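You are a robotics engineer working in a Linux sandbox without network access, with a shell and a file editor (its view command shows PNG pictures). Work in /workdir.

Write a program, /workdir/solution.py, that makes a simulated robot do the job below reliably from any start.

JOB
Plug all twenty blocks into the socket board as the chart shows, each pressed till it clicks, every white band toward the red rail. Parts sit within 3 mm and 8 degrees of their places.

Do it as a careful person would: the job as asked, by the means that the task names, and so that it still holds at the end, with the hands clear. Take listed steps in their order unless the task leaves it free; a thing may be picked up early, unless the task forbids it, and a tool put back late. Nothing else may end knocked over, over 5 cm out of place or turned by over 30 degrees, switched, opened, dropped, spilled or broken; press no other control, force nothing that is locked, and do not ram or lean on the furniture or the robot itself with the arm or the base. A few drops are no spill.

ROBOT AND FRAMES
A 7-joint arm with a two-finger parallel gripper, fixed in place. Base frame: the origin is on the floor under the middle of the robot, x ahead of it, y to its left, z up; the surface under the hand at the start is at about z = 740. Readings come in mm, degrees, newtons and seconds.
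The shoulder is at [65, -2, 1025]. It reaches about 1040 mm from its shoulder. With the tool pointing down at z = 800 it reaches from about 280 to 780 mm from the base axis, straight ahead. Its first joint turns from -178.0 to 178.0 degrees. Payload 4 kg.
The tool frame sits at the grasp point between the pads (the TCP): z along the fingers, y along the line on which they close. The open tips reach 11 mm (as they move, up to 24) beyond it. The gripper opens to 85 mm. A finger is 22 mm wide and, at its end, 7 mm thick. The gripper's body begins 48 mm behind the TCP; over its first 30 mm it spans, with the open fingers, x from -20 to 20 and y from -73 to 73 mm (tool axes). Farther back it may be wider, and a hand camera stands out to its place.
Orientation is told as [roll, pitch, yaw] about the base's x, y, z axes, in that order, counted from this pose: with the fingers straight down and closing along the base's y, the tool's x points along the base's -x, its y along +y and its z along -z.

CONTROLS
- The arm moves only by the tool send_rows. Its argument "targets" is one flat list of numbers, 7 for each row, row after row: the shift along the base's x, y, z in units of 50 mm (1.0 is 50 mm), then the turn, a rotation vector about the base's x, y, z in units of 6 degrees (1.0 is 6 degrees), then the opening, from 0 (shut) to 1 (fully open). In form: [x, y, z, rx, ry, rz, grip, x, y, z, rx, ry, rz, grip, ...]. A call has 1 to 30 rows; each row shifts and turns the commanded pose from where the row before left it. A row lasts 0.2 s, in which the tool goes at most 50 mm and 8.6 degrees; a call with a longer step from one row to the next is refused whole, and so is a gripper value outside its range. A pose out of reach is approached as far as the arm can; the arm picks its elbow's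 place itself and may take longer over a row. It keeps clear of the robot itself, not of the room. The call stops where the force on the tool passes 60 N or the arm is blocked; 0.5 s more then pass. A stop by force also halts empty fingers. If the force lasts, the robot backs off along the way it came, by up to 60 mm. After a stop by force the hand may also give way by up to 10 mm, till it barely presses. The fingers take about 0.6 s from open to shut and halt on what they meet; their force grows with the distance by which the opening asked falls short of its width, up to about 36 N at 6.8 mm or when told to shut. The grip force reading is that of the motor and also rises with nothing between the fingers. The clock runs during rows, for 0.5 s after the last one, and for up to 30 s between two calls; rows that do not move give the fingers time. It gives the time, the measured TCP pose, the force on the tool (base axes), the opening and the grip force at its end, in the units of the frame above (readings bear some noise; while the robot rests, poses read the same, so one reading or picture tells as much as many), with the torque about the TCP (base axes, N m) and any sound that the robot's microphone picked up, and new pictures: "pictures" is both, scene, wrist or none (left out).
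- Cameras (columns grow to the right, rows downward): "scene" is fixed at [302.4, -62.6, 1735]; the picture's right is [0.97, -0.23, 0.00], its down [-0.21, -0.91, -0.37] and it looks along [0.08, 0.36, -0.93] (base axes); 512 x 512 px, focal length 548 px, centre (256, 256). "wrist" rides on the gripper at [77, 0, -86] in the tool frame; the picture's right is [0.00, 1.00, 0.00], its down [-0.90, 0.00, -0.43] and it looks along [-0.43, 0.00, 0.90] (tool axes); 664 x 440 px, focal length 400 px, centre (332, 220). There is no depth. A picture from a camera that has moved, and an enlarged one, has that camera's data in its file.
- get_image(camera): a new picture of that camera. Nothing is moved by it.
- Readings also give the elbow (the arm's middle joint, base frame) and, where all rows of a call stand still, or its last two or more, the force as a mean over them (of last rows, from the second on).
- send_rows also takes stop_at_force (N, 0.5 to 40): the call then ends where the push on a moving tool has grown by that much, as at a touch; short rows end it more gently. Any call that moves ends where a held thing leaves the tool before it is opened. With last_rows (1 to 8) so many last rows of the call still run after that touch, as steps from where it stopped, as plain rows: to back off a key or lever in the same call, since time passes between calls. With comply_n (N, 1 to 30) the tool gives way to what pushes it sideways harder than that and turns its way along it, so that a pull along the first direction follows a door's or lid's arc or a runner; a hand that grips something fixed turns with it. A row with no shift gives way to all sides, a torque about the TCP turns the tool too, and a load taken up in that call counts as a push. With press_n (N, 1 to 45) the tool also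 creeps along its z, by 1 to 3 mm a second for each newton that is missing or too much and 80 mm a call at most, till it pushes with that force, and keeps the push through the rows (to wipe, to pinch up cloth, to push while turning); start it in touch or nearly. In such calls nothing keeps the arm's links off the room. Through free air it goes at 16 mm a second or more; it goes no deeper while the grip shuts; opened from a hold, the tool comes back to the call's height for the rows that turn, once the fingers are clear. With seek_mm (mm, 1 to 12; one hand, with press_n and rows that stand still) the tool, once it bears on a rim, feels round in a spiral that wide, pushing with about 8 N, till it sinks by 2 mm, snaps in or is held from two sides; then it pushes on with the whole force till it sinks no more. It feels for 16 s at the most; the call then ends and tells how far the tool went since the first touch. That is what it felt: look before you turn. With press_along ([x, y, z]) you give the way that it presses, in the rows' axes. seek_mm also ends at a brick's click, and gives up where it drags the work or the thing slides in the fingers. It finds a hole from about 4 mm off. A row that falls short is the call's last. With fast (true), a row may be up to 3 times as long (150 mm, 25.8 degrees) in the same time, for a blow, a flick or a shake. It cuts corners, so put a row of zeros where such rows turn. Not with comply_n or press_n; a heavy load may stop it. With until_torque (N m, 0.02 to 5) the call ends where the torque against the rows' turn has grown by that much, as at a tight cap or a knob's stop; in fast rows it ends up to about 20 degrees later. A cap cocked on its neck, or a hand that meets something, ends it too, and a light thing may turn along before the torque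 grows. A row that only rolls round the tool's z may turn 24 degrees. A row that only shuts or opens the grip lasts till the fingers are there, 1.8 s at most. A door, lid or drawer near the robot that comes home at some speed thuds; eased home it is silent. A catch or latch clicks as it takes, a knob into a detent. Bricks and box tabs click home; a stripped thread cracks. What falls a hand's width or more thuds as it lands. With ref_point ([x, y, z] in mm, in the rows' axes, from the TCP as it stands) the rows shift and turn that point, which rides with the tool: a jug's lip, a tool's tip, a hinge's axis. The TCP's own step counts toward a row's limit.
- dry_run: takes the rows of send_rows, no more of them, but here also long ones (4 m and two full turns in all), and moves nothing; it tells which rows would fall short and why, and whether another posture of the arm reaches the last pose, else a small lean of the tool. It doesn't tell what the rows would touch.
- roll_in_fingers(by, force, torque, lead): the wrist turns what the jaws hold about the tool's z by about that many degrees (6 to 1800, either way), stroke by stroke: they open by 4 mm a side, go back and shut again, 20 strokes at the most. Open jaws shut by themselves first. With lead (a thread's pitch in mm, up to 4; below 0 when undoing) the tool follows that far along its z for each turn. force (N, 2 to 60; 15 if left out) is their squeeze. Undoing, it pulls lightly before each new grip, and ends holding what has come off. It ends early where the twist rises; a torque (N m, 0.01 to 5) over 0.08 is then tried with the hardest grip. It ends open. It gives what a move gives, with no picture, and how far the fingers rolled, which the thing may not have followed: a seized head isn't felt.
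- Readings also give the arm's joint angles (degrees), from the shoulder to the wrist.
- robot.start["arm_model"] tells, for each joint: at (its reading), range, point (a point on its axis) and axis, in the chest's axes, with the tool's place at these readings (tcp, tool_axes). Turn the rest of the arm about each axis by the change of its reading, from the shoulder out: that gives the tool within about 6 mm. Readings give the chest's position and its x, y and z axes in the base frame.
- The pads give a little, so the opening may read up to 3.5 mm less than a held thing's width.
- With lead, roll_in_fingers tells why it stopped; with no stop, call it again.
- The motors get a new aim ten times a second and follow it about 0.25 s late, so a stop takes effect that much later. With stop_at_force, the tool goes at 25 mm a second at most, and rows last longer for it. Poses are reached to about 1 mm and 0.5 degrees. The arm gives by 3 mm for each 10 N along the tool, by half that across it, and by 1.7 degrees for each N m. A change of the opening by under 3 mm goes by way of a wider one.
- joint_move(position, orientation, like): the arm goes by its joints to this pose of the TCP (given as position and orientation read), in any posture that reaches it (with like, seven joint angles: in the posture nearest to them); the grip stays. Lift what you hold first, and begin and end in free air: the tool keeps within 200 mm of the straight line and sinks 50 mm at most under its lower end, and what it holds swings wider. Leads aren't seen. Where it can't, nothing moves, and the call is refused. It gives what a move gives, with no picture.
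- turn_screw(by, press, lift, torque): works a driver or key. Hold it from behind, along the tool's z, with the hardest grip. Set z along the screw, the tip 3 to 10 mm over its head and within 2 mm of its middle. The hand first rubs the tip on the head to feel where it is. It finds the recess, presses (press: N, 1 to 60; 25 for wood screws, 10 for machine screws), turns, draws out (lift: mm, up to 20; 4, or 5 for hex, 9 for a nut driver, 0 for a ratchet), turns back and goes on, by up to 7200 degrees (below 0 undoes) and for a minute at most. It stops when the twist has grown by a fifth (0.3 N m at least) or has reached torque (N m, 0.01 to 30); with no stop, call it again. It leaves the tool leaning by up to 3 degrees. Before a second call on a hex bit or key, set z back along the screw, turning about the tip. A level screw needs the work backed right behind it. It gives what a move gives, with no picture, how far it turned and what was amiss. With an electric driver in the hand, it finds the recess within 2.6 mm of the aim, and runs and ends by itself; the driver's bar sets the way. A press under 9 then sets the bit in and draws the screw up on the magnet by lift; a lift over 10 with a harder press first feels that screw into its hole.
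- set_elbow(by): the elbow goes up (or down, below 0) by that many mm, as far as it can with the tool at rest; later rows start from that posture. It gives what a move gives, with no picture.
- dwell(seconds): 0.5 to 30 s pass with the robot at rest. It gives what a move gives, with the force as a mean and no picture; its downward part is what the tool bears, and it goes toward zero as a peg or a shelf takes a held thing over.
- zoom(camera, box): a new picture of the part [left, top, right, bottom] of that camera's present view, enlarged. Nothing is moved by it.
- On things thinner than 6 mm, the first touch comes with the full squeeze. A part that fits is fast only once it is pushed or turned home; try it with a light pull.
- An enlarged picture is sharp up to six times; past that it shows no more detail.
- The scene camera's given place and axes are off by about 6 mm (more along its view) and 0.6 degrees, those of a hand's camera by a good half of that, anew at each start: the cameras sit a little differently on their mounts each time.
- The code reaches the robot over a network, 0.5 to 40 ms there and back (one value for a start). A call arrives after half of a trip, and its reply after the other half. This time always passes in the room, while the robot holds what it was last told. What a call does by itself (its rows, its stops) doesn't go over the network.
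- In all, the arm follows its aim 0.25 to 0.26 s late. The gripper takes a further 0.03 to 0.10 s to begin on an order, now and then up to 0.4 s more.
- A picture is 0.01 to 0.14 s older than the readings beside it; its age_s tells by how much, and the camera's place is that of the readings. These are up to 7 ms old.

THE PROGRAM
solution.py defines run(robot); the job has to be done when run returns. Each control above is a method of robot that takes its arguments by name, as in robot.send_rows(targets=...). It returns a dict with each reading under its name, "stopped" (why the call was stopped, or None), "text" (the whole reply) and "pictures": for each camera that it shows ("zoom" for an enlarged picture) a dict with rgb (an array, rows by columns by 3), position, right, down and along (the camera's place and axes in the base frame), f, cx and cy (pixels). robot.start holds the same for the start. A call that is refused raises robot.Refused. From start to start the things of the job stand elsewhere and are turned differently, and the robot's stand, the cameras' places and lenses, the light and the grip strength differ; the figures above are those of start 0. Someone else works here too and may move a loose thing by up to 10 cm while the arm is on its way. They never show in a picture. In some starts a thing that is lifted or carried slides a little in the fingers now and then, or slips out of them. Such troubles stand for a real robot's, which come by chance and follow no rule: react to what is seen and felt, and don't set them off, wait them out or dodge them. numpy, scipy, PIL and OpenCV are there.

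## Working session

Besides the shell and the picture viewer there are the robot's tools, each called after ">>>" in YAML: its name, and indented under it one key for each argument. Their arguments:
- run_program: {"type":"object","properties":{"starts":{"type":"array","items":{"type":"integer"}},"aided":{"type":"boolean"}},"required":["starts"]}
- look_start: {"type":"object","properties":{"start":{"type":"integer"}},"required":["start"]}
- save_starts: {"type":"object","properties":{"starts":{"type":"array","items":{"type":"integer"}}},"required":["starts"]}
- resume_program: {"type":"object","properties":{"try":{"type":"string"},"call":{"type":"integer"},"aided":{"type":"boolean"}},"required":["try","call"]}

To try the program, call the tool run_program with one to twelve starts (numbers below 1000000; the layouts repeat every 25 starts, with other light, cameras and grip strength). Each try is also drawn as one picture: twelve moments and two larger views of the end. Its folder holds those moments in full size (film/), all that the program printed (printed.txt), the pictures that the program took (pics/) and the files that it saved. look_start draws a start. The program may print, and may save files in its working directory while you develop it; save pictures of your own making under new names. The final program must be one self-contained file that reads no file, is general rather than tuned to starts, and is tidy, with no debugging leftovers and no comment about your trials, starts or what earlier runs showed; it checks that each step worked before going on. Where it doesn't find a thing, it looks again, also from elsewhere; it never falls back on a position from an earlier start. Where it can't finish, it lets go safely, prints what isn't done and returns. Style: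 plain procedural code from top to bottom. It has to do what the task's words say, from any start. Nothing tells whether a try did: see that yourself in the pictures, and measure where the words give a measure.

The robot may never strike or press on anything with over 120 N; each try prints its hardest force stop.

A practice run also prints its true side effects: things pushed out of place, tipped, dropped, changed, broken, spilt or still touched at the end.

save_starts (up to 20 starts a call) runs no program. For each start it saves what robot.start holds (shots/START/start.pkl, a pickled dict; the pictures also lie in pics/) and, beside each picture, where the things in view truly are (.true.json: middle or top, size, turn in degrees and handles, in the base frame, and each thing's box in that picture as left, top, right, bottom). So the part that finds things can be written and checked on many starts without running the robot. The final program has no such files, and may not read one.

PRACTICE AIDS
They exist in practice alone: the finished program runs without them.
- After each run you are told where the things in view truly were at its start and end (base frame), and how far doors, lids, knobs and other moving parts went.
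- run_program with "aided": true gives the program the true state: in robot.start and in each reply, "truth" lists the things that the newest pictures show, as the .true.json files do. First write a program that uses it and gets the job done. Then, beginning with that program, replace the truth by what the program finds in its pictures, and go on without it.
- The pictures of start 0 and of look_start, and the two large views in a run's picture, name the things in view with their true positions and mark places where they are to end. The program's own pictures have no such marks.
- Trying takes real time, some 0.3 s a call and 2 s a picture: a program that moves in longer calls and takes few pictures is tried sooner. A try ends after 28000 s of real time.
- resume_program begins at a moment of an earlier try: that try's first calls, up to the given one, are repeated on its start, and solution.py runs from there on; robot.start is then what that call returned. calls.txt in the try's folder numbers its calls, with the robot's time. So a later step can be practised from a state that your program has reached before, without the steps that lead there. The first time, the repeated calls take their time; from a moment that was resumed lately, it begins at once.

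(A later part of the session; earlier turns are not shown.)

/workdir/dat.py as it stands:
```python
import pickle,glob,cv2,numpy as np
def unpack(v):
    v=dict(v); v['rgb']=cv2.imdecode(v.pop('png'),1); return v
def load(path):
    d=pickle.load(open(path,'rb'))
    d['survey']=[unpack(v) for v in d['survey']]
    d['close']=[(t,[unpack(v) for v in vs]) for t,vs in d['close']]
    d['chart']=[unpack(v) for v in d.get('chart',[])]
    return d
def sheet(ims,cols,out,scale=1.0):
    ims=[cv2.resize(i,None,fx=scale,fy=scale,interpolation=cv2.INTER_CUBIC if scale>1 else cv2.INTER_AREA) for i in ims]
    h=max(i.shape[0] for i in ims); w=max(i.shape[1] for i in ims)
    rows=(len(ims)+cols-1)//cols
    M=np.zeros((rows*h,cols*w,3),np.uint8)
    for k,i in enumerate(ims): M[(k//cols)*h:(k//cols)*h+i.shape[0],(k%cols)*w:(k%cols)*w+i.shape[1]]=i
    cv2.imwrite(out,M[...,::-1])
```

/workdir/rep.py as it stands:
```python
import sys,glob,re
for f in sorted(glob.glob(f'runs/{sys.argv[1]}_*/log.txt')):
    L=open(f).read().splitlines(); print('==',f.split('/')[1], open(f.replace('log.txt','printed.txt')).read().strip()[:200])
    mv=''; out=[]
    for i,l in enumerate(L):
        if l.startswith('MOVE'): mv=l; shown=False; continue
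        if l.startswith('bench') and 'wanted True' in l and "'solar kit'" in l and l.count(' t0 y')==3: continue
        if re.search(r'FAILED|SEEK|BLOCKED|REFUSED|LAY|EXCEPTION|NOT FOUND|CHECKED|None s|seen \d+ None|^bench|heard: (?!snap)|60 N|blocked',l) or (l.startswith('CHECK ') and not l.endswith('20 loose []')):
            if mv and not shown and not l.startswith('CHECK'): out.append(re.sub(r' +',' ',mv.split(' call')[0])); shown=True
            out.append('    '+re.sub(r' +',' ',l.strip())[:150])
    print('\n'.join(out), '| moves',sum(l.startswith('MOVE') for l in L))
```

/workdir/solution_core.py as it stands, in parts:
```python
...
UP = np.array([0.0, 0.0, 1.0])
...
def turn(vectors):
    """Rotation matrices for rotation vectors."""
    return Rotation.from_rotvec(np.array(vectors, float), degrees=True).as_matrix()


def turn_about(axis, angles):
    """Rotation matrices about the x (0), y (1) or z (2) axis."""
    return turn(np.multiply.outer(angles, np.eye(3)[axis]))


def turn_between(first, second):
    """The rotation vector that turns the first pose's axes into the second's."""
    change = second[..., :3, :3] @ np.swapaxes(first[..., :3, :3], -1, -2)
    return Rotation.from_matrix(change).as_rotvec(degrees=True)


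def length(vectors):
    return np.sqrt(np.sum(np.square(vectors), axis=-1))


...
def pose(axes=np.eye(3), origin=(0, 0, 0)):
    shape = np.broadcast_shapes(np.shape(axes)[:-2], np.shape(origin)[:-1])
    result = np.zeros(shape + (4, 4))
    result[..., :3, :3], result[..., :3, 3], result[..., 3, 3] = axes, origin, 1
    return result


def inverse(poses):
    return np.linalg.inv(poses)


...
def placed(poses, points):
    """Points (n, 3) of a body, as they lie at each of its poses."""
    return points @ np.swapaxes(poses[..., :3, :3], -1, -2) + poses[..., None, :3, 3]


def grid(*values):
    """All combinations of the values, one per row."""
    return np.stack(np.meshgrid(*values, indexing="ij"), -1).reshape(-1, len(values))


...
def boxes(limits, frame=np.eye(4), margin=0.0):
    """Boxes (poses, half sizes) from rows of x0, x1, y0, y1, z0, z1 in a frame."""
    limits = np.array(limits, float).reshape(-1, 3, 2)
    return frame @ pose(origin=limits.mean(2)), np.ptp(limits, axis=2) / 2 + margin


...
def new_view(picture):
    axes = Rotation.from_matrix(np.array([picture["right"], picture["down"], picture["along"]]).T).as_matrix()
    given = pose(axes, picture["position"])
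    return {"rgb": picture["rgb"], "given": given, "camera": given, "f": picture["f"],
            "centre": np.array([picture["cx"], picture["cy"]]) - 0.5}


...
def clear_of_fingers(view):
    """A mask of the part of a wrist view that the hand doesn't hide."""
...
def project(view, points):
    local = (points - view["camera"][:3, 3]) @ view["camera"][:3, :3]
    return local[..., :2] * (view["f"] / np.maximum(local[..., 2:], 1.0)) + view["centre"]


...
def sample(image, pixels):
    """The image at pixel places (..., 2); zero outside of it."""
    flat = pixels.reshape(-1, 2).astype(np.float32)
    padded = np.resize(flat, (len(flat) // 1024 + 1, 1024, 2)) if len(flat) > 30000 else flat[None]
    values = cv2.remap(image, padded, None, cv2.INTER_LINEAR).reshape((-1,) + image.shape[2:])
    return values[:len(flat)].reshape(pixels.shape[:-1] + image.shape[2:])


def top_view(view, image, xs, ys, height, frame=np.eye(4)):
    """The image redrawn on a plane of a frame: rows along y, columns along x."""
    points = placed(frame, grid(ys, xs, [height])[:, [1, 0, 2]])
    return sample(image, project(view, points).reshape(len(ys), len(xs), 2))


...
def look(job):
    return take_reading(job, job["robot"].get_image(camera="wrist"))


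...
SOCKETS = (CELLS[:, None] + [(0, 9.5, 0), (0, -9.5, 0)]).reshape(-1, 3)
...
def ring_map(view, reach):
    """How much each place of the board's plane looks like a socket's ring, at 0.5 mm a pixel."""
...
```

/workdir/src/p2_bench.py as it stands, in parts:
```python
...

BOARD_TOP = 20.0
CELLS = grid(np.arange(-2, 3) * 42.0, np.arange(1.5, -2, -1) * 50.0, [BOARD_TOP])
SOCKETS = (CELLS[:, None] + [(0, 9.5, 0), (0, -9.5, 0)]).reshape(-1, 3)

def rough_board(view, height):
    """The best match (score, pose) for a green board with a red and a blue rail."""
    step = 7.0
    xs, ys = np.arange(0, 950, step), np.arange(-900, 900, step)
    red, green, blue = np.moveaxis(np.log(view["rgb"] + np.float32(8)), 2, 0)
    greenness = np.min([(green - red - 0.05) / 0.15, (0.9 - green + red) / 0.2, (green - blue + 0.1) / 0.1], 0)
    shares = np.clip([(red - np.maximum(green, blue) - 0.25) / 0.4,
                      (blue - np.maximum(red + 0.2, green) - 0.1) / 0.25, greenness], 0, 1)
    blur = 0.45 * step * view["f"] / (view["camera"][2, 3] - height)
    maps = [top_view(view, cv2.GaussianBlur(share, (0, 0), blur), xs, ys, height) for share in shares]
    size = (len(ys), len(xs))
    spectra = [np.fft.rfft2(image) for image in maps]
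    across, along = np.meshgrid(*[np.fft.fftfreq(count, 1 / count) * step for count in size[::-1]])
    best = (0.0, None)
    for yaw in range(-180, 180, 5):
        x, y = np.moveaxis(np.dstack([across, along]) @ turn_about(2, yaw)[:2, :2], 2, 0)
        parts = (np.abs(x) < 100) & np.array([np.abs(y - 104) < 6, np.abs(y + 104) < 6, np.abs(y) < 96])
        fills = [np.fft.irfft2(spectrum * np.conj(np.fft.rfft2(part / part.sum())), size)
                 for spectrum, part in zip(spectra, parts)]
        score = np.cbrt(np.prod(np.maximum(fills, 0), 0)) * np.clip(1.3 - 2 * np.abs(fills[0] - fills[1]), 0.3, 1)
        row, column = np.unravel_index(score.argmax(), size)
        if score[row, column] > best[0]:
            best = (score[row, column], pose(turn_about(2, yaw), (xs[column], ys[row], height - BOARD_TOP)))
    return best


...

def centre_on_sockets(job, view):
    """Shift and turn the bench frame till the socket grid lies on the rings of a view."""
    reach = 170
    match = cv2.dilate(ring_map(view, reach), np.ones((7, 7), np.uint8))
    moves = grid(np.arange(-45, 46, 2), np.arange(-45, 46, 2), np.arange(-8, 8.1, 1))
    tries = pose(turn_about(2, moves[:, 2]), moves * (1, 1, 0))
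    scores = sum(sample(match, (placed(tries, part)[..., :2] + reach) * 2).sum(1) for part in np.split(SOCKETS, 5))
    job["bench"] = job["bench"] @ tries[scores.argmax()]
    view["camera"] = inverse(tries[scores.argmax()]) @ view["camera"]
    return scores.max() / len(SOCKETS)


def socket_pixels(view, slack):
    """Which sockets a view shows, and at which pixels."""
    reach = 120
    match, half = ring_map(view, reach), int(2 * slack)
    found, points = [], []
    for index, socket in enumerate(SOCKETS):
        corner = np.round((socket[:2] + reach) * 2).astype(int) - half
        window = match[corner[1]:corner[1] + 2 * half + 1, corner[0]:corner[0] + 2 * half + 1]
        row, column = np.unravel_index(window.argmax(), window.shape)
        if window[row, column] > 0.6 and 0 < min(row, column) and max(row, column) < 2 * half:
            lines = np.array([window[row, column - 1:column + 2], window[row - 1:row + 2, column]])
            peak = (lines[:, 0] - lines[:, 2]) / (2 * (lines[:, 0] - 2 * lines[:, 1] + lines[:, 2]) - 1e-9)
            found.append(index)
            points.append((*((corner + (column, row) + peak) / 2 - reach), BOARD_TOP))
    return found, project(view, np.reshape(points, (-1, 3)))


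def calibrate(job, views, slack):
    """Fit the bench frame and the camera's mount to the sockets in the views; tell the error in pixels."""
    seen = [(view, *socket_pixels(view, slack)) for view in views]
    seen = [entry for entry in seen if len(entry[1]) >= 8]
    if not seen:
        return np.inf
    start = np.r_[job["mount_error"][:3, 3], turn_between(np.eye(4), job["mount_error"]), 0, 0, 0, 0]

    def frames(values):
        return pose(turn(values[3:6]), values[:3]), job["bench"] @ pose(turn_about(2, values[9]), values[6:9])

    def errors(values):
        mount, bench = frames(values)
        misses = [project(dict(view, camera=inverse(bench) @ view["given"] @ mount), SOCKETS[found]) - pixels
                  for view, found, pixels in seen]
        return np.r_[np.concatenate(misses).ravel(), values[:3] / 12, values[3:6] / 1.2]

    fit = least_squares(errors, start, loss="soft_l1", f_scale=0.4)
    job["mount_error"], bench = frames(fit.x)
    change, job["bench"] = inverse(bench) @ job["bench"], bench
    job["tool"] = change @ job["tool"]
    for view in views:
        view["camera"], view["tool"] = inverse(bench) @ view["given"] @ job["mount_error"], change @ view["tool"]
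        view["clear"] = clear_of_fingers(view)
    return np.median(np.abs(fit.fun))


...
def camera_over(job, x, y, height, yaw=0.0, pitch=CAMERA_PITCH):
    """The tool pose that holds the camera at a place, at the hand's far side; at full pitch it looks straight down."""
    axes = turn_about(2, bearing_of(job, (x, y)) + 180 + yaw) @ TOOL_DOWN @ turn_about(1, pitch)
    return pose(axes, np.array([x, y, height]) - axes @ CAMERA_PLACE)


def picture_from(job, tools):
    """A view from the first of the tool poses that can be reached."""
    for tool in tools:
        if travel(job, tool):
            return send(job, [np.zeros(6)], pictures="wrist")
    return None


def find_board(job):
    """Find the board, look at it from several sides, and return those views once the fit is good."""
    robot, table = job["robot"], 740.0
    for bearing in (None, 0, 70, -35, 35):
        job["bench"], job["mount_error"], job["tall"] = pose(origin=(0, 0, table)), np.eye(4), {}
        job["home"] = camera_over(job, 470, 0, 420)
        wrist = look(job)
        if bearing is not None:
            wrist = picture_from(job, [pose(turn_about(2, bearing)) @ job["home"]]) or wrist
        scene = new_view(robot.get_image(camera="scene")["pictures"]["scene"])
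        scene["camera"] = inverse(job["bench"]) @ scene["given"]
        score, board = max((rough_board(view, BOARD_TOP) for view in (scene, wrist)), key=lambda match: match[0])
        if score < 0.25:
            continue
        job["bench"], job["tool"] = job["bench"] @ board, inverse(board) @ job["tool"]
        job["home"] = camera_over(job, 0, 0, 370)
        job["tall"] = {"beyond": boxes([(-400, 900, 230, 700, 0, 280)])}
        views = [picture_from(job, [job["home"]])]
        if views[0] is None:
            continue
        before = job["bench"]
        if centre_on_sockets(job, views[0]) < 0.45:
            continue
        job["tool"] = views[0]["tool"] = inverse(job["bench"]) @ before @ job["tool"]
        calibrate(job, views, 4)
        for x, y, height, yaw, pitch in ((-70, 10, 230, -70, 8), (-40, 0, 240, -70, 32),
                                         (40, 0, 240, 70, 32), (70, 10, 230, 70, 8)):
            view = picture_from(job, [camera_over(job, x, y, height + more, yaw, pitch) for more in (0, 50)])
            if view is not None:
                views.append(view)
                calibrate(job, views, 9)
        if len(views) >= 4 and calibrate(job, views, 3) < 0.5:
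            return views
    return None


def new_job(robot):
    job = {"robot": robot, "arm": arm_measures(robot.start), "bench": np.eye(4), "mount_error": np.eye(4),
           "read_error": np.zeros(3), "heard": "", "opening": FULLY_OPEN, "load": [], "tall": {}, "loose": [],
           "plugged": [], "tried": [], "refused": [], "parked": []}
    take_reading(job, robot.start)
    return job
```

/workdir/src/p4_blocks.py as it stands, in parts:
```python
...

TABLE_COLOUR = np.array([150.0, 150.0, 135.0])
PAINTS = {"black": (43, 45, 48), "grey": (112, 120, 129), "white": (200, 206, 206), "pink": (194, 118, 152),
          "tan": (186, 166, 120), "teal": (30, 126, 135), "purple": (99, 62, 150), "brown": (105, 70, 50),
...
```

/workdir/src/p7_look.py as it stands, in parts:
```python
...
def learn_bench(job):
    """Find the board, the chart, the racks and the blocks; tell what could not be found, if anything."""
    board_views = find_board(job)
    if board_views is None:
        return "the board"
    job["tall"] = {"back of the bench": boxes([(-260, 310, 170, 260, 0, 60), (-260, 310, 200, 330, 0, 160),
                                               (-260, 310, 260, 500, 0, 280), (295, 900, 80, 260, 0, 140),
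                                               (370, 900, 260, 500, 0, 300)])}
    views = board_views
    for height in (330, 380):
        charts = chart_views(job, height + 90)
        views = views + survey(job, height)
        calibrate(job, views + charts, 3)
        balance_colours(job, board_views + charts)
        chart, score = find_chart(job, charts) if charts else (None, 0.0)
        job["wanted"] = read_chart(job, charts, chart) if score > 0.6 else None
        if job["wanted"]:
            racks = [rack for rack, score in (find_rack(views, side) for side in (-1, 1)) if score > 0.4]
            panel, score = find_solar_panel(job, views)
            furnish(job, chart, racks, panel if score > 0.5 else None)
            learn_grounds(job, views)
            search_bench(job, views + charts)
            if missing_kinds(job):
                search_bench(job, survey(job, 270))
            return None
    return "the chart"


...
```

```bash
cd /workdir; mv runs/020_start169 runs/020x_start169; python rep.py 020 | grep -v "push SEEK.*snap" | awk '/^MOVE/{m=$0; next} {if(m && $0 !~ /CHECK|^==/){print m}; m=""; print}' | cut -c1-140; mv runs/020x_start169 runs/020_start169
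```

```text
== 020_start150 
    joints FAILED [20. 48. 2. 47. -1. 60. -1.] [121. 15. 0. 132. 31. 35. -74.] [ 94. 23. -1. 111. 24. 42. -57.] 178.3
    leg FAILED ['joints'] [20. 48. 2. 47. -1. 60. -1.] [ 94. 23. -1. 111. 24. 42. -57.] None
    leg FAILED ['straight'] [ 94. 23. -1. 111. 24. 42. -57.] [ 75. 26. -57. 129. 52. 52. -97.] None
    joints FAILED [ 75. 26. -57. 128. 52. 52. -97.] [121. 15. 0. 132. 31. 35. -74.] [ 75. 26. -57. 128. 52. 52. -97.] 12.0
    leg FAILED ['joints'] [ 75. 26. -57. 128. 52. 52. -97.] [ 75. 26. -57. 128. 52. 52. -97.] None
    leg FAILED ['joints', 'straight'] [ 75. 26. -57. 128. 52. 52. -97.] [ 81. 9. -27. 135. 39. 36. -73.] None
    leg FAILED ['straight', 'straight'] [ 81. 9. -27. 135. 39. 36. -73.] [ 86. 10. -21. 135. 38. 34. -73.] None
    travel FAILED [-263.7 -313. 132.5] t163 y-64 calls 9 84.2 [ 86.3 9.5 -21.3 135.2 38.4 34.5 -73.1]
    CHECKED 20 call 508 t 985.5 real 1246 cpu 149 | moves 21
== 020_start151 
MOVE 1 power resistor [-118. -101.2 14.7] t54 y-1 c4.2/4.9 w34/47 tw0 39>15 cell 6
    joints FAILED [ 23. 39. -4. 110. -46. 53. 142.] [ 22. 45. 0. 66. -14. 74. -63.] [ 46. 35. 12. 91. -7. 51. -10.] 94.3
    leg FAILED ['joints', 'straight'] [ 23. 39. -4. 110. -46. 53. 142.] [ 46. 35. 12. 91. -7. 51. -10.] the held thing left the tool; the co
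    travel FAILED [ 95.3 24.5 111.1] t165 y180 calls 1 92.7 [ 45.8 35.2 11.9 91. -7.3 51.2 -10.4]
    DELIVER FAILED 0.0 [ 13.9 -12.3 135.7] t176 y-114
    NOT FOUND ['power resistor']
    refit dimmer 6 [47, 52, 46, 53, 51, 54] None s0.24 p-0.26 e0.07
MOVE 13 link [ 225.2 -190.1 23. ] t0 y85 c1.6/1.9 w18/31 tw0 0>0 cell 5
    TAKE FAILED
    CHECKED 20 call 664 t 1291.3 real 1603 cpu 196 | moves 27
== 020_start152 
    CHECKED 20 call 549 t 1069.1 real 1394 cpu 162 | moves 24
== 020_start153 
    CHECKED 20 call 429 t 870.5 real 1183 cpu 141 | moves 21
== 020_start154 
MOVE 23 diode [178.2 -79.9 26. ] t90 y-180 c4.3/9.8 w34/47 tw0 45>45 cell 2
    push SEEK [ 0.2 0.1 19. 0.2 0.2 0.2] left -4.7 [3.4 1.1 7.9]
MOVE 25 resistor [288. 233.2 23. ] t0 y122 c12.1/12.6 w18/49 tw32 22>15 cell 10
    push SEEK [ 0.2 0.1 18.7 0. 0.5 0.3] left 4.1 [-0.9 0.4 0.3]
    set_down 10 [ 0. -25. 28.] t0 y-0 REFUSED [ 3.4 -1.3 18.9 -0.3 1.3 0.5] [ 0.4 -0.3 -0.1]
    CHECKED 20 call 571 t 1166.5 real 1478 cpu 177 | moves 25
== 020_start155 
MOVE 19 push button [ -81.1 -180.6 23. ] t0 y135 c1.3/1.7 w18/31 tw0 7>8 cell 12
    refit push button 1 [111] None s0.02 p-0.86 e-0.01
    TAKE FAILED
MOVE 21 diode [-178. 101.3 26. ] t90 y-0 c4.5/9.5 w34/47 tw0 60>30 cell 13
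    refit diode 1 [118] None s0.70 p0.48 e0.52
    TAKE FAILED
    CHECKED 20 call 654 t 1318.7 real 1578 cpu 187 | moves 29
== 020_start157 
    leg FAILED ['straight'] [ 42. 26. -14. 97. 16. 34. -18.] [ 56. 31. -17. 88. 19. 39. -21.] None
    CHECKED 20 call 615 t 1194.8 real 1410 cpu 184 | moves 23
== 020_start162 
MOVE 22 resistor [116.6 45.7 10.4] t175 y-0 c5.0/27.5 w34/47 tw0 35>60 cell None
    set_down None [-178.2 40.5 26. ] t90 y-0 BLOCKED [ 1.4 -0.4 6.4 -0.2 -0.5 0. ] [ 0.1 -0.4 -0.7]
    LAY DOWN
    DELIVER FAILED 45.7 [-279.2 -0.5 90.1] t180 y-105
    CHECKED 20 call 632 t 1215.8 real 1528 cpu 171 | moves 25
== 020_start163 
    leg FAILED ['straight'] [ 57. 0. 8. 131. 9. 24. -15.] [ 44. 3. 18. 127. 2. 25. -6.] None
    CHECKED 20 call 603 t 1093.9 real 1393 cpu 146 | moves 23
== 020_start168 
    joints FAILED [ 19. 59. -11. 25. 11. 72. -4.] [104. 28. 0. 108. 25. 39. -50.] [ 93. 32. -2. 97. 23. 44. -44.] 92.0
    leg FAILED ['joints'] [ 19. 59. -11. 25. 11. 72. -4.] [ 93. 32. -2. 97. 23. 44. -44.] None
MOVE 22 bulb [-293.9 -128.5 9. ] t90 y38 c18.4/24.3 w34/47 tw0 38>52 cell 19
    TAKE FAILED
    joints FAILED [ 105. 48. 1. 90. 38. 64. -135.] [107. 24. 0. 101. 21. 51. -46.] [ 106. 39. 1. 94. 32. 59. -102.] 96.8
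    leg FAILED ['joints'] [ 105. 48. 1. 90. 38. 64. -135.] [ 106. 39. 1. 94. 32. 59. -102.] None
MOVE 23 bulb [-293.9 -128.4 9. ] t90 y-142 c18.5/24.4 w34/47 tw0 38>52 cell 19
    TAKE FAILED
    joints FAILED [103. 47. -2. 90. 41. 64. 44.] [107. 24. 0. 101. 21. 51. -46.] [106. 39. 1. 94. 32. 58. 11.] 97.0
    leg FAILED ['joints'] [103. 47. -2. 90. 41. 64. 44.] [106. 39. 1. 94. 32. 58. 11.] None
    CHECKED 20 call 589 t 1110.9 real 1345 cpu 166 | moves 25
== 020_start173 
MOVE 22 green lamp [-178.6 -139.5 26. ] t90 y180 c4.5/9.5 w34/47 tw0 60>30 cell 7
    set_down None [-204.2 -19.8 25. ] t0 y-0 BLOCKED [-0.2 -0.3 21.5 -0. -0.3 0.1] [ 0.1 -1.3 0.3]
    CHECKED 20 call 487 t 1000.3 real 1262 cpu 136 | moves 23
```

```bash
cd /workdir; grep -h "^bench" runs/*_start119/log.txt runs/*_start144/log.txt 2>/dev/null | cut -c1-170; grep -h "^bench" runs/01[89]_*/log.txt runs/020_*/log.txt | sed 's/  */ /g' | awk -F'racks' '{print substr($2,1,62)}' | sort | uniq -c | sort -rn | head -5; ls runs/020_start169/pics | head -12; python - <<'EOF'
import cv2,glob,numpy as np
from dat import sheet
fs=sorted(glob.glob('/workdir/runs/020_start169/pics/*.png'))[:7]
print(fs)
sheet([cv2.imread(f)[...,::-1] for f in fs[1:7]],2,'/workdir/v/m.png')
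EOF
```

```text
bench [538.1 332.2 740. ] t0 y-45 robot [-145.5 -615.4] views 29 racks ['[-178.  -22.    0.] t0 y0', '[177.8 -19.3  -0. ] t0 y-0'] ['chart', 'solar kit'] wanted True 71 1
      1  ['[-187.5 -20.2 0. ] t0 y0', '[168.4 -16.7 -0. ] t0 y-0'] ['c
      1  ['[-178.4 -19.5 -0. ] t0 y-0', '[177.8 -21.7 0. ] t0 y0'] ['c
      1  ['[-178.4 -19.1 0. ] t0 y0', '[177.8 -19.7 0. ] t0 y0'] ['cha
      1  ['[-178.4 -19.1 -0. ] t0 y-0', '[177.9 -19.4 0. ] t0 y0'] ['c
      1  ['[-178.4 -18.6 0. ] t0 y0', '[178. -19.5 0. ] t0 y0'] ['char
000_scene.json
000_scene.png
000_wrist.json
000_wrist.png
001_wrist.json
001_wrist.png
002_scene.json
002_scene.png
005_wrist.json
005_wrist.png
008_wrist.json
008_wrist.png
['/workdir/runs/020_start169/pics/000_scene.png', '/workdir/runs/020_start169/pics/000_wrist.png', '/workdir/runs/020_start169/pics/001_wrist.png', '/workdir/runs/020_start169/pics/002_scene.png', '/workdir/runs/020_start169/pics/005_wrist.png', '/workdir/runs/020_start169/pics/008_wrist.png', '/workdir/runs/020_start169/pics/010_wrist.png']
```

View /workdir/v/m.png

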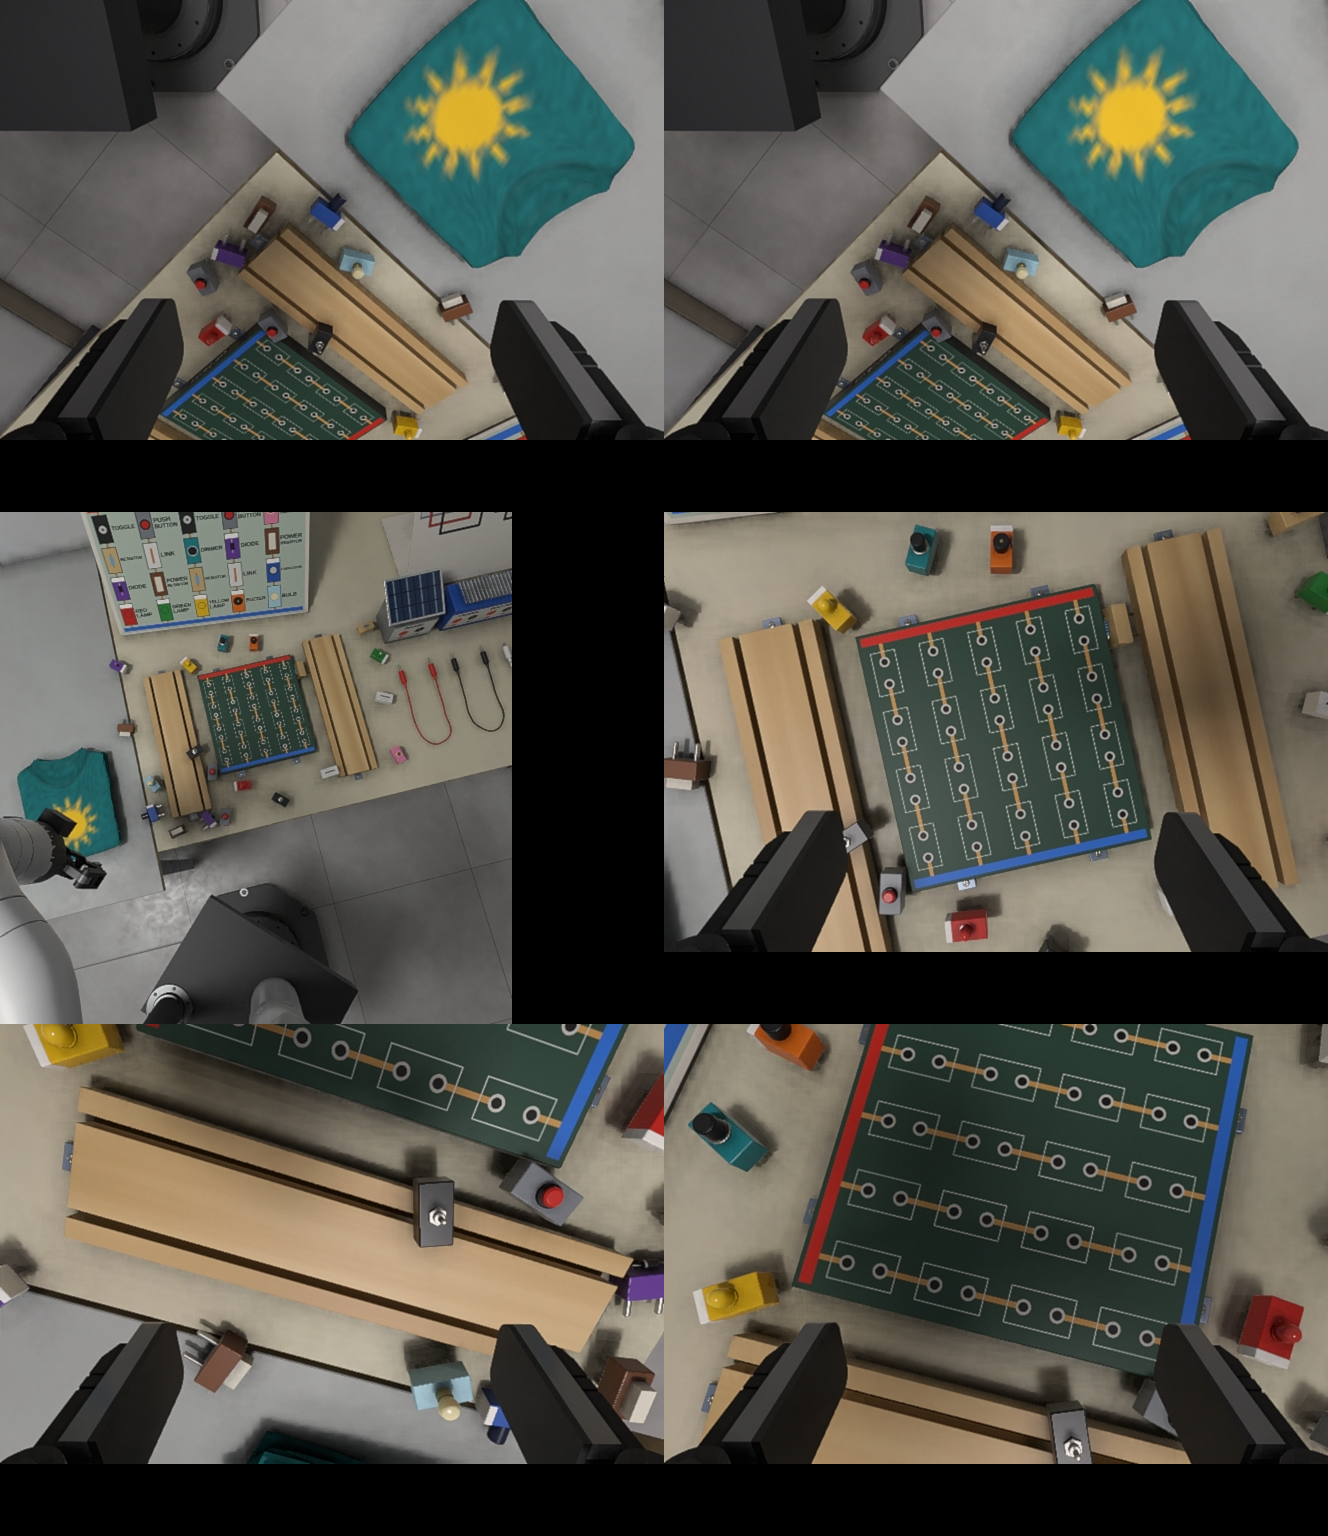

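```bash
cd /workdir; cat > b1.py <<'EOF'
from solution_core import *
from dat import *
import json
np.set_printoptions(suppress=True,linewidth=200,precision=2)
def pic(path):
    j=json.load(open(path+'.json')); j['rgb']=cv2.imread(path+'.png')[...,::-1].copy(); return j
if __name__=='__main__':
    p=pic('runs/020_start169/pics/005_wrist'); print({k:v for k,v in p.items() if k!='rgb'})
    v=new_view(p); bench=pose(turn_about(2,-45),(538.1,332.2,740)); v['camera']=inverse(bench)@v['given']; print(v['camera'][:3,3])
    m=ring_map(v,170); d=cv2.dilate(m,np.ones((7,7),np.uint8))
    moves = grid(np.arange(-45, 46, 2), np.arange(-45, 46, 2), np.arange(-8, 8.1, 1))
    tries = pose(turn_about(2, moves[:, 2]), moves * (1, 1, 0))
    sc=sample(d,(placed(tries,SOCKETS)[...,:2]+170)*2).mean(1)
    for i in np.argsort(-sc)[:6]: print(moves[i],sc[i])
    places=np.arange(-170,170.1,.5); im=top_view(v,v['rgb'],places,places,20)
    for s in SOCKETS: cv2.circle(im,tuple(((s[:2]+170)*2).astype(int)),2,(255,0,0),-1)
    sheet([im[::-1],np.dstack([np.clip(d*255,0,255).astype(np.uint8)[::-1]]*3)],2,'v/m.png')
EOF
python b1.py
```

```text
{'position': [539.0, 339.2, 1109.9], 'right': [0.5331, -0.846, 0.0001], 'down': [-0.846, -0.5331, -0.0007], 'along': [0.0006, 0.0003, -1.0], 'f': 399.9, 'cx': 332.0, 'cy': 220.0, 'age_s': 0.028}
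[ -4.31   5.59 369.9 ]
[-41.  -1.   0.] 0.46864653
[ 1. -1.  0.] 0.46401587
[-41.   1.   0.] 0.45340347
[1. 1. 0.] 0.44832286
[-41.  -1.  -1.] 0.4465602
[ 1. -3.  0.] 0.44601813
```

View /workdir/v/m.png

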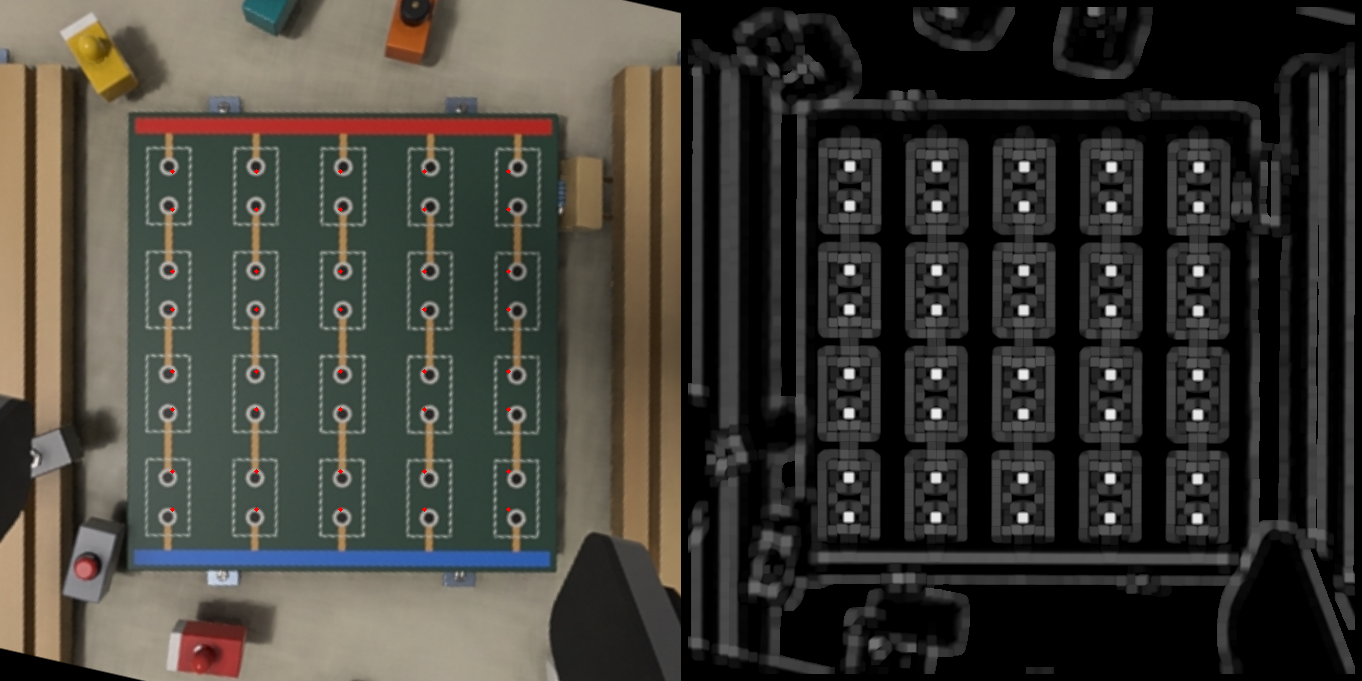

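```bash
cd /workdir; python - <<'EOF'
from solution_core import *
import pickle,glob
np.set_printoptions(suppress=True,linewidth=200,precision=1)
A=[]
for f in sorted(glob.glob('runs/0[12]*/job.pkl')):
    j=pickle.load(open(f,'rb'))
    if 'mount_error' not in j: continue
    m=j['mount_error']; A.append(np.r_[m[:3,3],turn_between(np.eye(4),m),j['bench'][2,3]])
    if 'start169' in f: print(A[-1])
A=np.array(A); print(len(A),A.mean(0),A.std(0),A.min(0),A.max(0),sep='\n'); print(np.sort(A[:,2]))
EOF
```

```text
[ -1.2  -1.1  12.8  -0.1  -0.1  -0.2 739.9]
49
[ -0.1  -0.8  -0.6   0.   -0.   -0.  740.1]
[1.9 2.3 3.3 0.2 0.2 0.2 0.2]
[ -4.5  -4.9  -9.   -0.4  -0.4  -0.6 739.6]
[  4.2   4.9  12.8   0.6   0.5   0.5 740.5]
[-9.  -6.4 -6.  -4.1 -4.  -3.7 -3.6 -3.4 -3.1 -3.1 -3.  -2.9 -2.7 -2.6 -2.2 -2.  -1.9 -1.7 -1.6 -1.3 -1.3 -1.2 -1.  -0.9 -0.8 -0.4 -0.4 -0.2  0.1  0.5  0.5  0.7  0.8  0.9  1.   1.1  1.2  1.4  1.5
  1.6  1.7  1.9  2.6  2.9  3.1  3.1  3.3  4.  12.8]
```

```bash
cd /workdir; python - <<'EOF'
def sub(path, old, new, n=1):
    s=open(path).read(); assert s.count(old)==n,(path,old,s.count(old)); open(path,'w').write(s.replace(old,new))
P='src/p2_bench.py'
sub(P,'''BOARD_TOP = 20.0
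''','''TABLE_HEIGHT = 740.0
BOARD_TOP = 20.0
''')
sub(P,'''def rough_board(view, height):
    """The best match (score, pose) for a green board with a red and a blue rail."""
    step = 7.0
''','''def set_bench(job, bench, views):
    """Take a new bench frame, and bring the tool and some views into it."""
    change, job["bench"] = inverse(bench) @ job["bench"], bench
    job["tool"] = change @ job["tool"]
    for view in views:
        view["camera"], view["tool"] = inverse(bench) @ view["given"] @ job["mount_error"], change @ view["tool"]
        view["clear"] = clear_of_fingers(view)


def rough_board(view):
    """The best match (score, pose in the base frame) for a green board with a red and a blue rail."""
    view, height, step = dict(view, camera=view["given"]), TABLE_HEIGHT + BOARD_TOP, 7.0
''')
sub(P,'best = (0.0, None)','best = (-1.0, None)')
sub(P,'(xs[column], ys[row], height - BOARD_TOP)','(xs[column], ys[row], TABLE_HEIGHT)')
s=open(P).read(); a=s.index('def centre_on_sockets'); b=s.index('def socket_pixels')
s=s[:a]+'''def centre_on_sockets(job, view):
    """Shift, raise and turn the bench frame till the socket grid lies on the rings of a view from above."""
    reach, eye = 170, view["camera"][:3, 3]
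    match = cv2.dilate(ring_map(view, reach), np.ones((7, 7), np.uint8))
    moves = grid(np.arange(-24, 25, 2), np.arange(-24, 25, 2), np.arange(-24, 25, 4), np.arange(-7, 7.1, 1))
    tries, scores = pose(turn_about(2, moves[:, 3]), moves[:, :3]), 0.0
    for part in np.split(SOCKETS, 5):
        ways = placed(tries, part) - eye
        places = eye[:2] + ways[..., :2] * (BOARD_TOP - eye[2]) / ways[..., 2:]
        scores += sample(match, (places + reach) * 2).sum(1)
    set_bench(job, job["bench"] @ tries[scores.argmax()], [view])
    return scores.max() / len(SOCKETS)


'''+s[b:]
open(P,'w').write(s)
sub(P,'''    change, job["bench"] = inverse(bench) @ job["bench"], bench
    job["tool"] = change @ job["tool"]
    for view in views:
        view["camera"], view["tool"] = inverse(bench) @ view["given"] @ job["mount_error"], change @ view["tool"]
        view["clear"] = clear_of_fingers(view)
    return np.median''','''    set_bench(job, bench, views)
    return np.median''')
s=open(P).read(); a=s.index('def find_board'); b=s.index('def new_job')
s=s[:a]+'''def find_board(job):
    """Find the board, look at it from several sides, and return those views once all its rows and columns fit."""
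    for bearing in (None, 0, 70, -35, 35):
        job["mount_error"], job["tall"] = np.eye(4), {}
        set_bench(job, pose(origin=TABLE_HEIGHT * UP), [])
        job["home"] = camera_over(job, 470, 0, 420)
        wrist = look(job)
        if bearing is not None:
            wrist = picture_from(job, [pose(turn_about(2, bearing)) @ job["home"]]) or wrist
        scene = new_view(job["robot"].get_image(camera="scene")["pictures"]["scene"])
        score, board = max(rough_board(scene), rough_board(wrist), key=lambda match: match[0])
        if score < 0.25:
            continue
        set_bench(job, board, [])
        job["home"] = camera_over(job, 0, 0, 370)
        job["tall"] = {"beyond": boxes([(-400, 900, 230, 700, 0, 280)])}
        views = [picture_from(job, [job["home"]])]
        if views[0] is None:
            continue
        score, board = rough_board(views[0])
        if score > 0.25:
            set_bench(job, board, views)
        if centre_on_sockets(job, views[0]) < 0.45:
            continue
        calibrate(job, views, 4)
        for x, y, height, yaw, pitch in ((-70, 10, 230, -70, 8), (-40, 0, 240, -70, 32),
                                         (40, 0, 240, 70, 32), (70, 10, 230, 70, 8)):
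            view = picture_from(job, [camera_over(job, x, y, height + more, yaw, pitch) for more in (0, 50)])
            if view is not None:
                views.append(view)
                calibrate(job, views, 9)
        error = calibrate(job, views, 3)
        sockets = {socket for view in views for socket in socket_pixels(view, 2)[0]}
        if len(views) >= 4 and error < 0.5 and len(sockets) > 32:
            return views
    return None


'''+s[b:]
open(P,'w').write(s)
EOF
cat src/p[0-9]*.py > solution_core.py
cat > b2.py <<'EOF'
from solution_core import *
from dat import *
import sys,time
np.set_printoptions(suppress=True,linewidth=200,precision=2)
rng=np.random.default_rng(int(sys.argv[1])); R=[]
fs=sorted(glob.glob('runs/0[12]*/find01.pkl'))[int(sys.argv[1])::2]
for f in fs:
    try: job=pickle.load(open(f.replace('find01','job'),'rb'))
    except Exception: continue
    d=pickle.load(open(f,'rb')); V=[unpack(v) for v in d['survey'][:5]]; true=job['bench']; mt=job['mount_error']
    if '169' in f: true=true@pose(origin=(42,0,0))
    err=pose(turn(rng.normal(0,0.7,3)),rng.normal(0,1,3)*(6,6,9))
    for v in V: v['given']=v['given']@mt@inverse(err)
    job['mount_error']=np.eye(4); job['tool']=V[0]['tool']
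    t=time.time(); s,b=rough_board(V[0]); e=inverse(true)@b; set_bench(job,b,V)
    c=centre_on_sockets(job,V[0]); set_bench(job,job['bench'],V); calibrate(job,V[:1],4)
    for n in range(2,6): set_bench(job,job['bench'],V); calibrate(job,V[:n],9)
    er=calibrate(job,V,3); S={k for v in V for k in socket_pixels(v,2)[0]}; g=inverse(true)@job['bench']
    R.append([s,abs(e[0,3]),abs(e[1,3]),abs(turn_between(np.eye(4),e)[2]),c,er,len(S),length(g[:3,3]),time.time()-t])
    if length(g[:3,3])>1 or len(S)<38: print(f,err[:3,3],np.array(R[-1]))
R=np.array(R); print(len(R),'min',R.min(0),'max',R.max(0))
EOF
(python b2.py 0 > o1.txt 2>&1 & python b2.py 1 > o2.txt 2>&1; wait); cat o1.txt o2.txt
```

```text
runs/014_start123/find01.pkl [ 8.96 -7.55 13.63] [ 0.55 12.66  4.08  0.02  0.88  0.15 40.   16.86  3.83]
runs/019_start142/find01.pkl [-8.41  3.02  8.91] [ 0.57 12.77  1.15  0.01  0.92  0.11 40.   16.85  6.58]
runs/020_start162/find01.pkl [ 6.25  8.41 10.35] [ 0.56  8.8  11.79  0.    0.92  0.08 40.   16.99  6.88]
25 min [ 0.2   0.64  0.89  0.    0.84  0.03 40.    0.03  1.87] max [ 0.64 21.54 11.79  4.99  0.95  0.15 40.   16.99  7.54]
runs/014_start122/find01.pkl [12.26  3.88  5.97] [ 0.67  2.24 10.43  0.01  0.92  0.04 40.   17.61  3.32]
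runs/020_start154/find01.pkl [ 3.7  15.29 -9.01] [ 0.53  5.38  6.26  0.02  0.92  0.03 40.   17.23  3.44]
24 min [ 0.4   0.86  0.47  0.    0.9   0.03 40.    0.04  3.27] max [ 0.67 11.34 12.91  0.03  0.95  0.09 40.   17.61  7.35]
```

```bash
cd /workdir; python - <<'EOF'
def sub(path, old, new, n=1):
    s=open(path).read(); assert s.count(old)==n,(path,old,s.count(old)); open(path,'w').write(s.replace(old,new))
P='src/p2_bench.py'
sub(P,'''    """Which sockets a view shows, and at which pixels."""
    reach = 120
    match, half = ring_map(view, reach), int(2 * slack)
    found, points = [], []
    for index, socket in enumerate(SOCKETS):
        corner = np.round((socket[:2] + reach) * 2).astype(int) - half
''','''    """Which sockets a view shows, and at which pixels; the whole grid may be out of place by some slack."""
    reach, half = 130, 8
    match = ring_map(view, reach)
    grids = (SOCKETS[:, :2] + grid(*[np.arange(-slack, slack + 1)] * 2)[:, None] + reach) * 2
    scores = sample(cv2.blur(cv2.dilate(np.maximum(match - 0.5, 0), np.ones((9, 9), np.uint8)), (5, 5)), grids).sum(1)
    found, points = [], []
    for index, corner in enumerate(np.round(grids[scores.argmax()]).astype(int) - half):
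''')
sub(P,'''    if not seen:
        return np.inf
''','''    if len(seen) < 4:
        return np.inf
''')
sub(P,'''        calibrate(job, views, 4)
        for x, y, height, yaw, pitch in ((-70, 10, 230, -70, 8), (-40, 0, 240, -70, 32),
                                         (40, 0, 240, 70, 32), (70, 10, 230, 70, 8)):
            view = picture_from(job, [camera_over(job, x, y, height + more, yaw, pitch) for more in (0, 50)])
            if view is not None:
                views.append(view)
                calibrate(job, views, 9)
        error = calibrate(job, views, 3)
        sockets = {socket for view in views for socket in socket_pixels(view, 2)[0]}
        if len(views) >= 4 and error < 0.5 and len(sockets) > 32:
            return views
''','''        for x, y, height, yaw, pitch in ((-70, 10, 230, -70, 8), (-40, 0, 240, -70, 32),
                                         (40, 0, 240, 70, 32), (70, 10, 230, 70, 8)):
            view = picture_from(job, [camera_over(job, x, y, height + more, yaw, pitch) for more in (0, 50)])
            if view is not None:
                views.append(view)
        errors = [calibrate(job, views, slack) for slack in (20, 20, 0)]
        if errors[-1] < 0.5 and len({socket for view in views for socket in socket_pixels(view, 0)[0]}) > 32:
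            return views
''')
sub('src/p7_look.py','calibrate(job, views + charts, 3)','calibrate(job, views + charts, 0)')
sub('b2.py','''; calibrate(job,V[:1],4)
    for n in range(2,6): set_bench(job,job['bench'],V); calibrate(job,V[:n],9)
    er=calibrate(job,V,3); S={k for v in V for k in socket_pixels(v,2)[0]}''','''
    er=[calibrate(job,V,k) for k in (20,20,0)][-1]; S={k for v in V for k in socket_pixels(v,0)[0]}''')
sub('b2.py','or len(S)<38:','or len(S)<38 or s<0.35:')
sub('b2.py','print(f,err[:3,3],','print(f,err[:3,3],[len(socket_pixels(v,0)[0]) for v in V],')
EOF
cat src/p[0-9]*.py > solution_core.py
(python b2.py 0 > o1.txt 2>&1 & python b2.py 1 > o2.txt 2>&1; wait); cat o1.txt o2.txt
```

```text
runs/019_start156/find01.pkl [-7.68 -4.28  5.59] [40, 15, 38, 39, 18] [ 0.2  21.54  8.01  0.01  0.92  0.06 40.    0.33  3.29]
25 min [ 0.2   0.64  0.89  0.    0.84  0.03 40.    0.03  2.67] max [ 0.64 21.54 11.79  4.99  0.95  0.09 40.    0.66  6.95]
24 min [ 0.4   0.86  0.47  0.    0.9   0.03 40.    0.04  3.01] max [ 0.67 11.34 12.91  0.03  0.95  0.1  40.    0.6   6.99]
```

```bash
cd /workdir; cat > b3.py <<'EOF'
from b1 import *
import sys
for f in sorted(glob.glob('runs/0[12]*/find01.pkl')):
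    try: job=pickle.load(open(f.replace('find01','job'),'rb'))
    except Exception: continue
    if '169' in f: job['bench']=job['bench']@pose(origin=(42,0,0))
    d=pickle.load(open(f,'rb')); v=unpack(d['survey'][0]); v['camera']=inverse(job['bench'])@v['given']@job['mount_error']
    s=new_view(pic(f.replace('find01.pkl','pics/000_scene'))); s['camera']=inverse(job['bench'])@s['given']
    o=[]
    for w in (v,s):
        L=np.log(w['rgb']+np.float32(8)); g=np.median(sample(L,project(w,grid((-63,-21,21,63),np.arange(-90,90,5),[20]))),0); m=np.median(L.reshape(-1,3),0)
        o+=[g[1],g[1]-g[0],g[1]-g[2],m[1]-m[0],m[1]-m[2]]
    print(f[5:17],*[f'{x:6.2f}' for x in o])
EOF
python b3.py > o1.txt; sort -k3 -n o1.txt | sed -n '1,4p;$p'; echo; sort -k4 -n o1.txt | sed -n '1,3p;$p'; echo; sort -k8 -n o1.txt | sed -n '1,3p;$p';echo; sort -k9 -n o1.txt | sed -n '1,3p;$p'; grep 156 o1.txt
```

```text
019_start156   4.21   0.04   0.29  -0.29   0.33   4.51  -0.01   0.06  -0.04   0.12
014_start119   4.44   0.18   0.21  -0.14   0.29   4.40   0.28   0.23  -0.07   0.19
020_start168   4.33   0.20   0.16  -0.14   0.22   4.22   0.23   0.16  -0.05   0.11
014_start120   4.44   0.23   0.20  -0.11   0.26   4.19   0.22   0.20  -0.06   0.19
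014_start117   4.76   0.37   0.08   0.05   0.15   5.20   0.03   0.02  -0.01   0.12

014_start122   4.56   0.34   0.05   0.02   0.09   4.44   0.38   0.11   0.04   0.01
020_start153   4.62   0.30   0.05  -0.01   0.12   4.56   0.36   0.07   0.07   0.05
020_start162   4.40   0.36   0.05   0.01   0.11   4.28   0.28   0.06   0.02   0.02
019_start156   4.21   0.04   0.29  -0.29   0.33   4.51  -0.01   0.06  -0.04   0.12

019_start156   4.21   0.04   0.29  -0.29   0.33   4.51  -0.01   0.06  -0.04   0.12
014_start117   4.76   0.37   0.08   0.05   0.15   5.20   0.03   0.02  -0.01   0.12
014_start115   4.45   0.26   0.10  -0.06   0.14   4.32   0.17   0.14  -0.04   0.07
014_start122   4.56   0.34   0.05   0.02   0.09   4.44   0.38   0.11   0.04   0.01

014_start117   4.76   0.37   0.08   0.05   0.15   5.20   0.03   0.02  -0.01   0.12
019_start156   4.21   0.04   0.29  -0.29   0.33   4.51  -0.01   0.06  -0.04   0.12
019_start171   4.52   0.29   0.07  -0.04   0.13   4.53   0.24   0.06   0.01   0.01
014_start119   4.44   0.18   0.21  -0.14   0.29   4.40   0.28   0.23  -0.07   0.19
019_start156   4.21   0.04   0.29  -0.29   0.33   4.51  -0.01   0.06  -0.04   0.12
```

```bash
cd /workdir; cp solution_core.py old_core.py; python - <<'EOF'
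def sub(path, old, new, n=1):
    s=open(path).read(); assert s.count(old)==n,(path,old,s.count(old)); open(path,'w').write(s.replace(old,new))
P='src/p2_bench.py'
sub(P,'''    red, green, blue = np.moveaxis(np.log(view["rgb"] + np.float32(8)), 2, 0)
''','''    logs = np.log(view["rgb"] + np.float32(8))
    red, green, blue = np.moveaxis(logs - np.median(logs, (0, 1)) + np.float32(np.log(TABLE_COLOUR + 8)), 2, 0)
''')
sub(P,'''TABLE_HEIGHT = 740.0
''','''TABLE_HEIGHT = 740.0
TABLE_COLOUR = np.array([150.0, 150.0, 135.0])
''')
sub('src/p4_blocks.py','''TABLE_COLOUR = np.array([150.0, 150.0, 135.0])
''','')
EOF
cat src/p[0-9]*.py > solution_core.py
cat > b4.py <<'EOF'
from b1 import *
import sys,old_core
for f in sorted(glob.glob('runs/0[12]*/find01.pkl'))[int(sys.argv[1])::2]:
    try: job=pickle.load(open(f.replace('find01','job'),'rb'))
    except Exception: continue
    if '169' in f: job['bench']=job['bench']@pose(origin=(42,0,0))
    d=pickle.load(open(f,'rb')); v=unpack(d['survey'][0]); o=[]
    for w in (v,new_view(pic(f.replace('find01.pkl','pics/000_scene'))),new_view(pic(f.replace('find01.pkl','pics/000_wrist')))):
        for fn in (old_core.rough_board,rough_board):
            s,b=fn(w); o.append(f"{s:.2f} {length(b[:2,3]-job['bench'][:2,3]):4.0f}")
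    print(f[5:17],' | '.join(o),flush=True)
EOF
(python b4.py 0 > o1.txt 2>&1 & python b4.py 1 > o2.txt 2>&1; wait); cat o1.txt o2.txt > o3.txt; echo top; sort -k5 -n o3.txt | head -4; echo scene; sort -k11 -n o3.txt | head -14; echo; awk '($11>0.2 && $12>25) || ($17>0.15 && $18>25)' o3.txt
```

```text
top
019_start136 0.53    5 | 0.55    5 | 0.50    8 | 0.50    8 | 0.54    2 | 0.55    2
020_start169 0.53    2 | 0.56    2 | 0.67    6 | 0.68    6 | 0.30   53 | 0.31   53
018_start146 0.57    4 | 0.58    4 | 0.64   18 | 0.63   18 | 0.59    7 | 0.60    7
020_start153 0.58    2 | 0.58    2 | 0.66    2 | 0.64    2 | 0.12  413 | 0.06  413
scene
014_start117 0.61    3 | 0.62    3 | 0.22   11 | 0.23   11 | 0.60    7 | 0.59    7
019_start156 0.20    3 | 0.61    3 | 0.32   47 | 0.34   47 | 0.35    3 | 0.57    3
014_start113 0.56    7 | 0.60    7 | 0.45   44 | 0.45   44 | 0.55    7 | 0.56    7
020_start162 0.58    5 | 0.58    5 | 0.49   24 | 0.46   24 | 0.42   16 | 0.42   16
014_start122 0.62    4 | 0.62    4 | 0.53    6 | 0.48    4 | 0.53    6 | 0.53   24
019_start136 0.53    5 | 0.55    5 | 0.50    8 | 0.50    8 | 0.54    2 | 0.55    2
018_start131 0.58    5 | 0.61    5 | 0.59   17 | 0.59   17 | 0.60    2 | 0.61    2
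012_start0/f 0.60    8 | 0.61    8 | 0.63    8 | 0.61    8 | 0.63    3 | 0.62    3
014_start112 0.59    2 | 0.61    2 | 0.64   14 | 0.61   14 | 0.62    2 | 0.62    2
019_start135 0.59    3 | 0.62    3 | 0.64    4 | 0.61    4 | 0.54    4 | 0.55    4
014_start115 0.58    2 | 0.60    2 | 0.63   14 | 0.62   14 | 0.61   14 | 0.61   14
020_start163 0.58    6 | 0.59    6 | 0.64   17 | 0.62   17 | 0.44   14 | 0.43   14
018_start128 0.57    3 | 0.61    3 | 0.66    3 | 0.63    3 | 0.51    3 | 0.51    3
018_start137 0.60    1 | 0.61    1 | 0.64    6 | 0.63    6 | 0.58    1 | 0.58    1

014_start113 0.56    7 | 0.60    7 | 0.45   44 | 0.45   44 | 0.55    7 | 0.56    7
014_start121 0.58    4 | 0.60    4 | 0.66    4 | 0.67    4 | 0.14  375 | 0.18  375
019_start134 0.59    5 | 0.59    5 | 0.68   14 | 0.66   14 | 0.30   34 | 0.31   57
019_start156 0.20    3 | 0.61    3 | 0.32   47 | 0.34   47 | 0.35    3 | 0.57    3
020_start155 0.55    2 | 0.58    2 | 0.64    2 | 0.64    2 | 0.20   86 | 0.20   86
020_start168 0.55    4 | 0.61    4 | 0.65   13 | 0.66   13 | 0.33   42 | 0.34   42
020_start157 0.59    5 | 0.60    5 | 0.63    2 | 0.65    2 | 0.37   31 | 0.37   31
020_start169 0.53    2 | 0.56    2 | 0.67    6 | 0.68    6 | 0.30   53 | 0.31   53
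```

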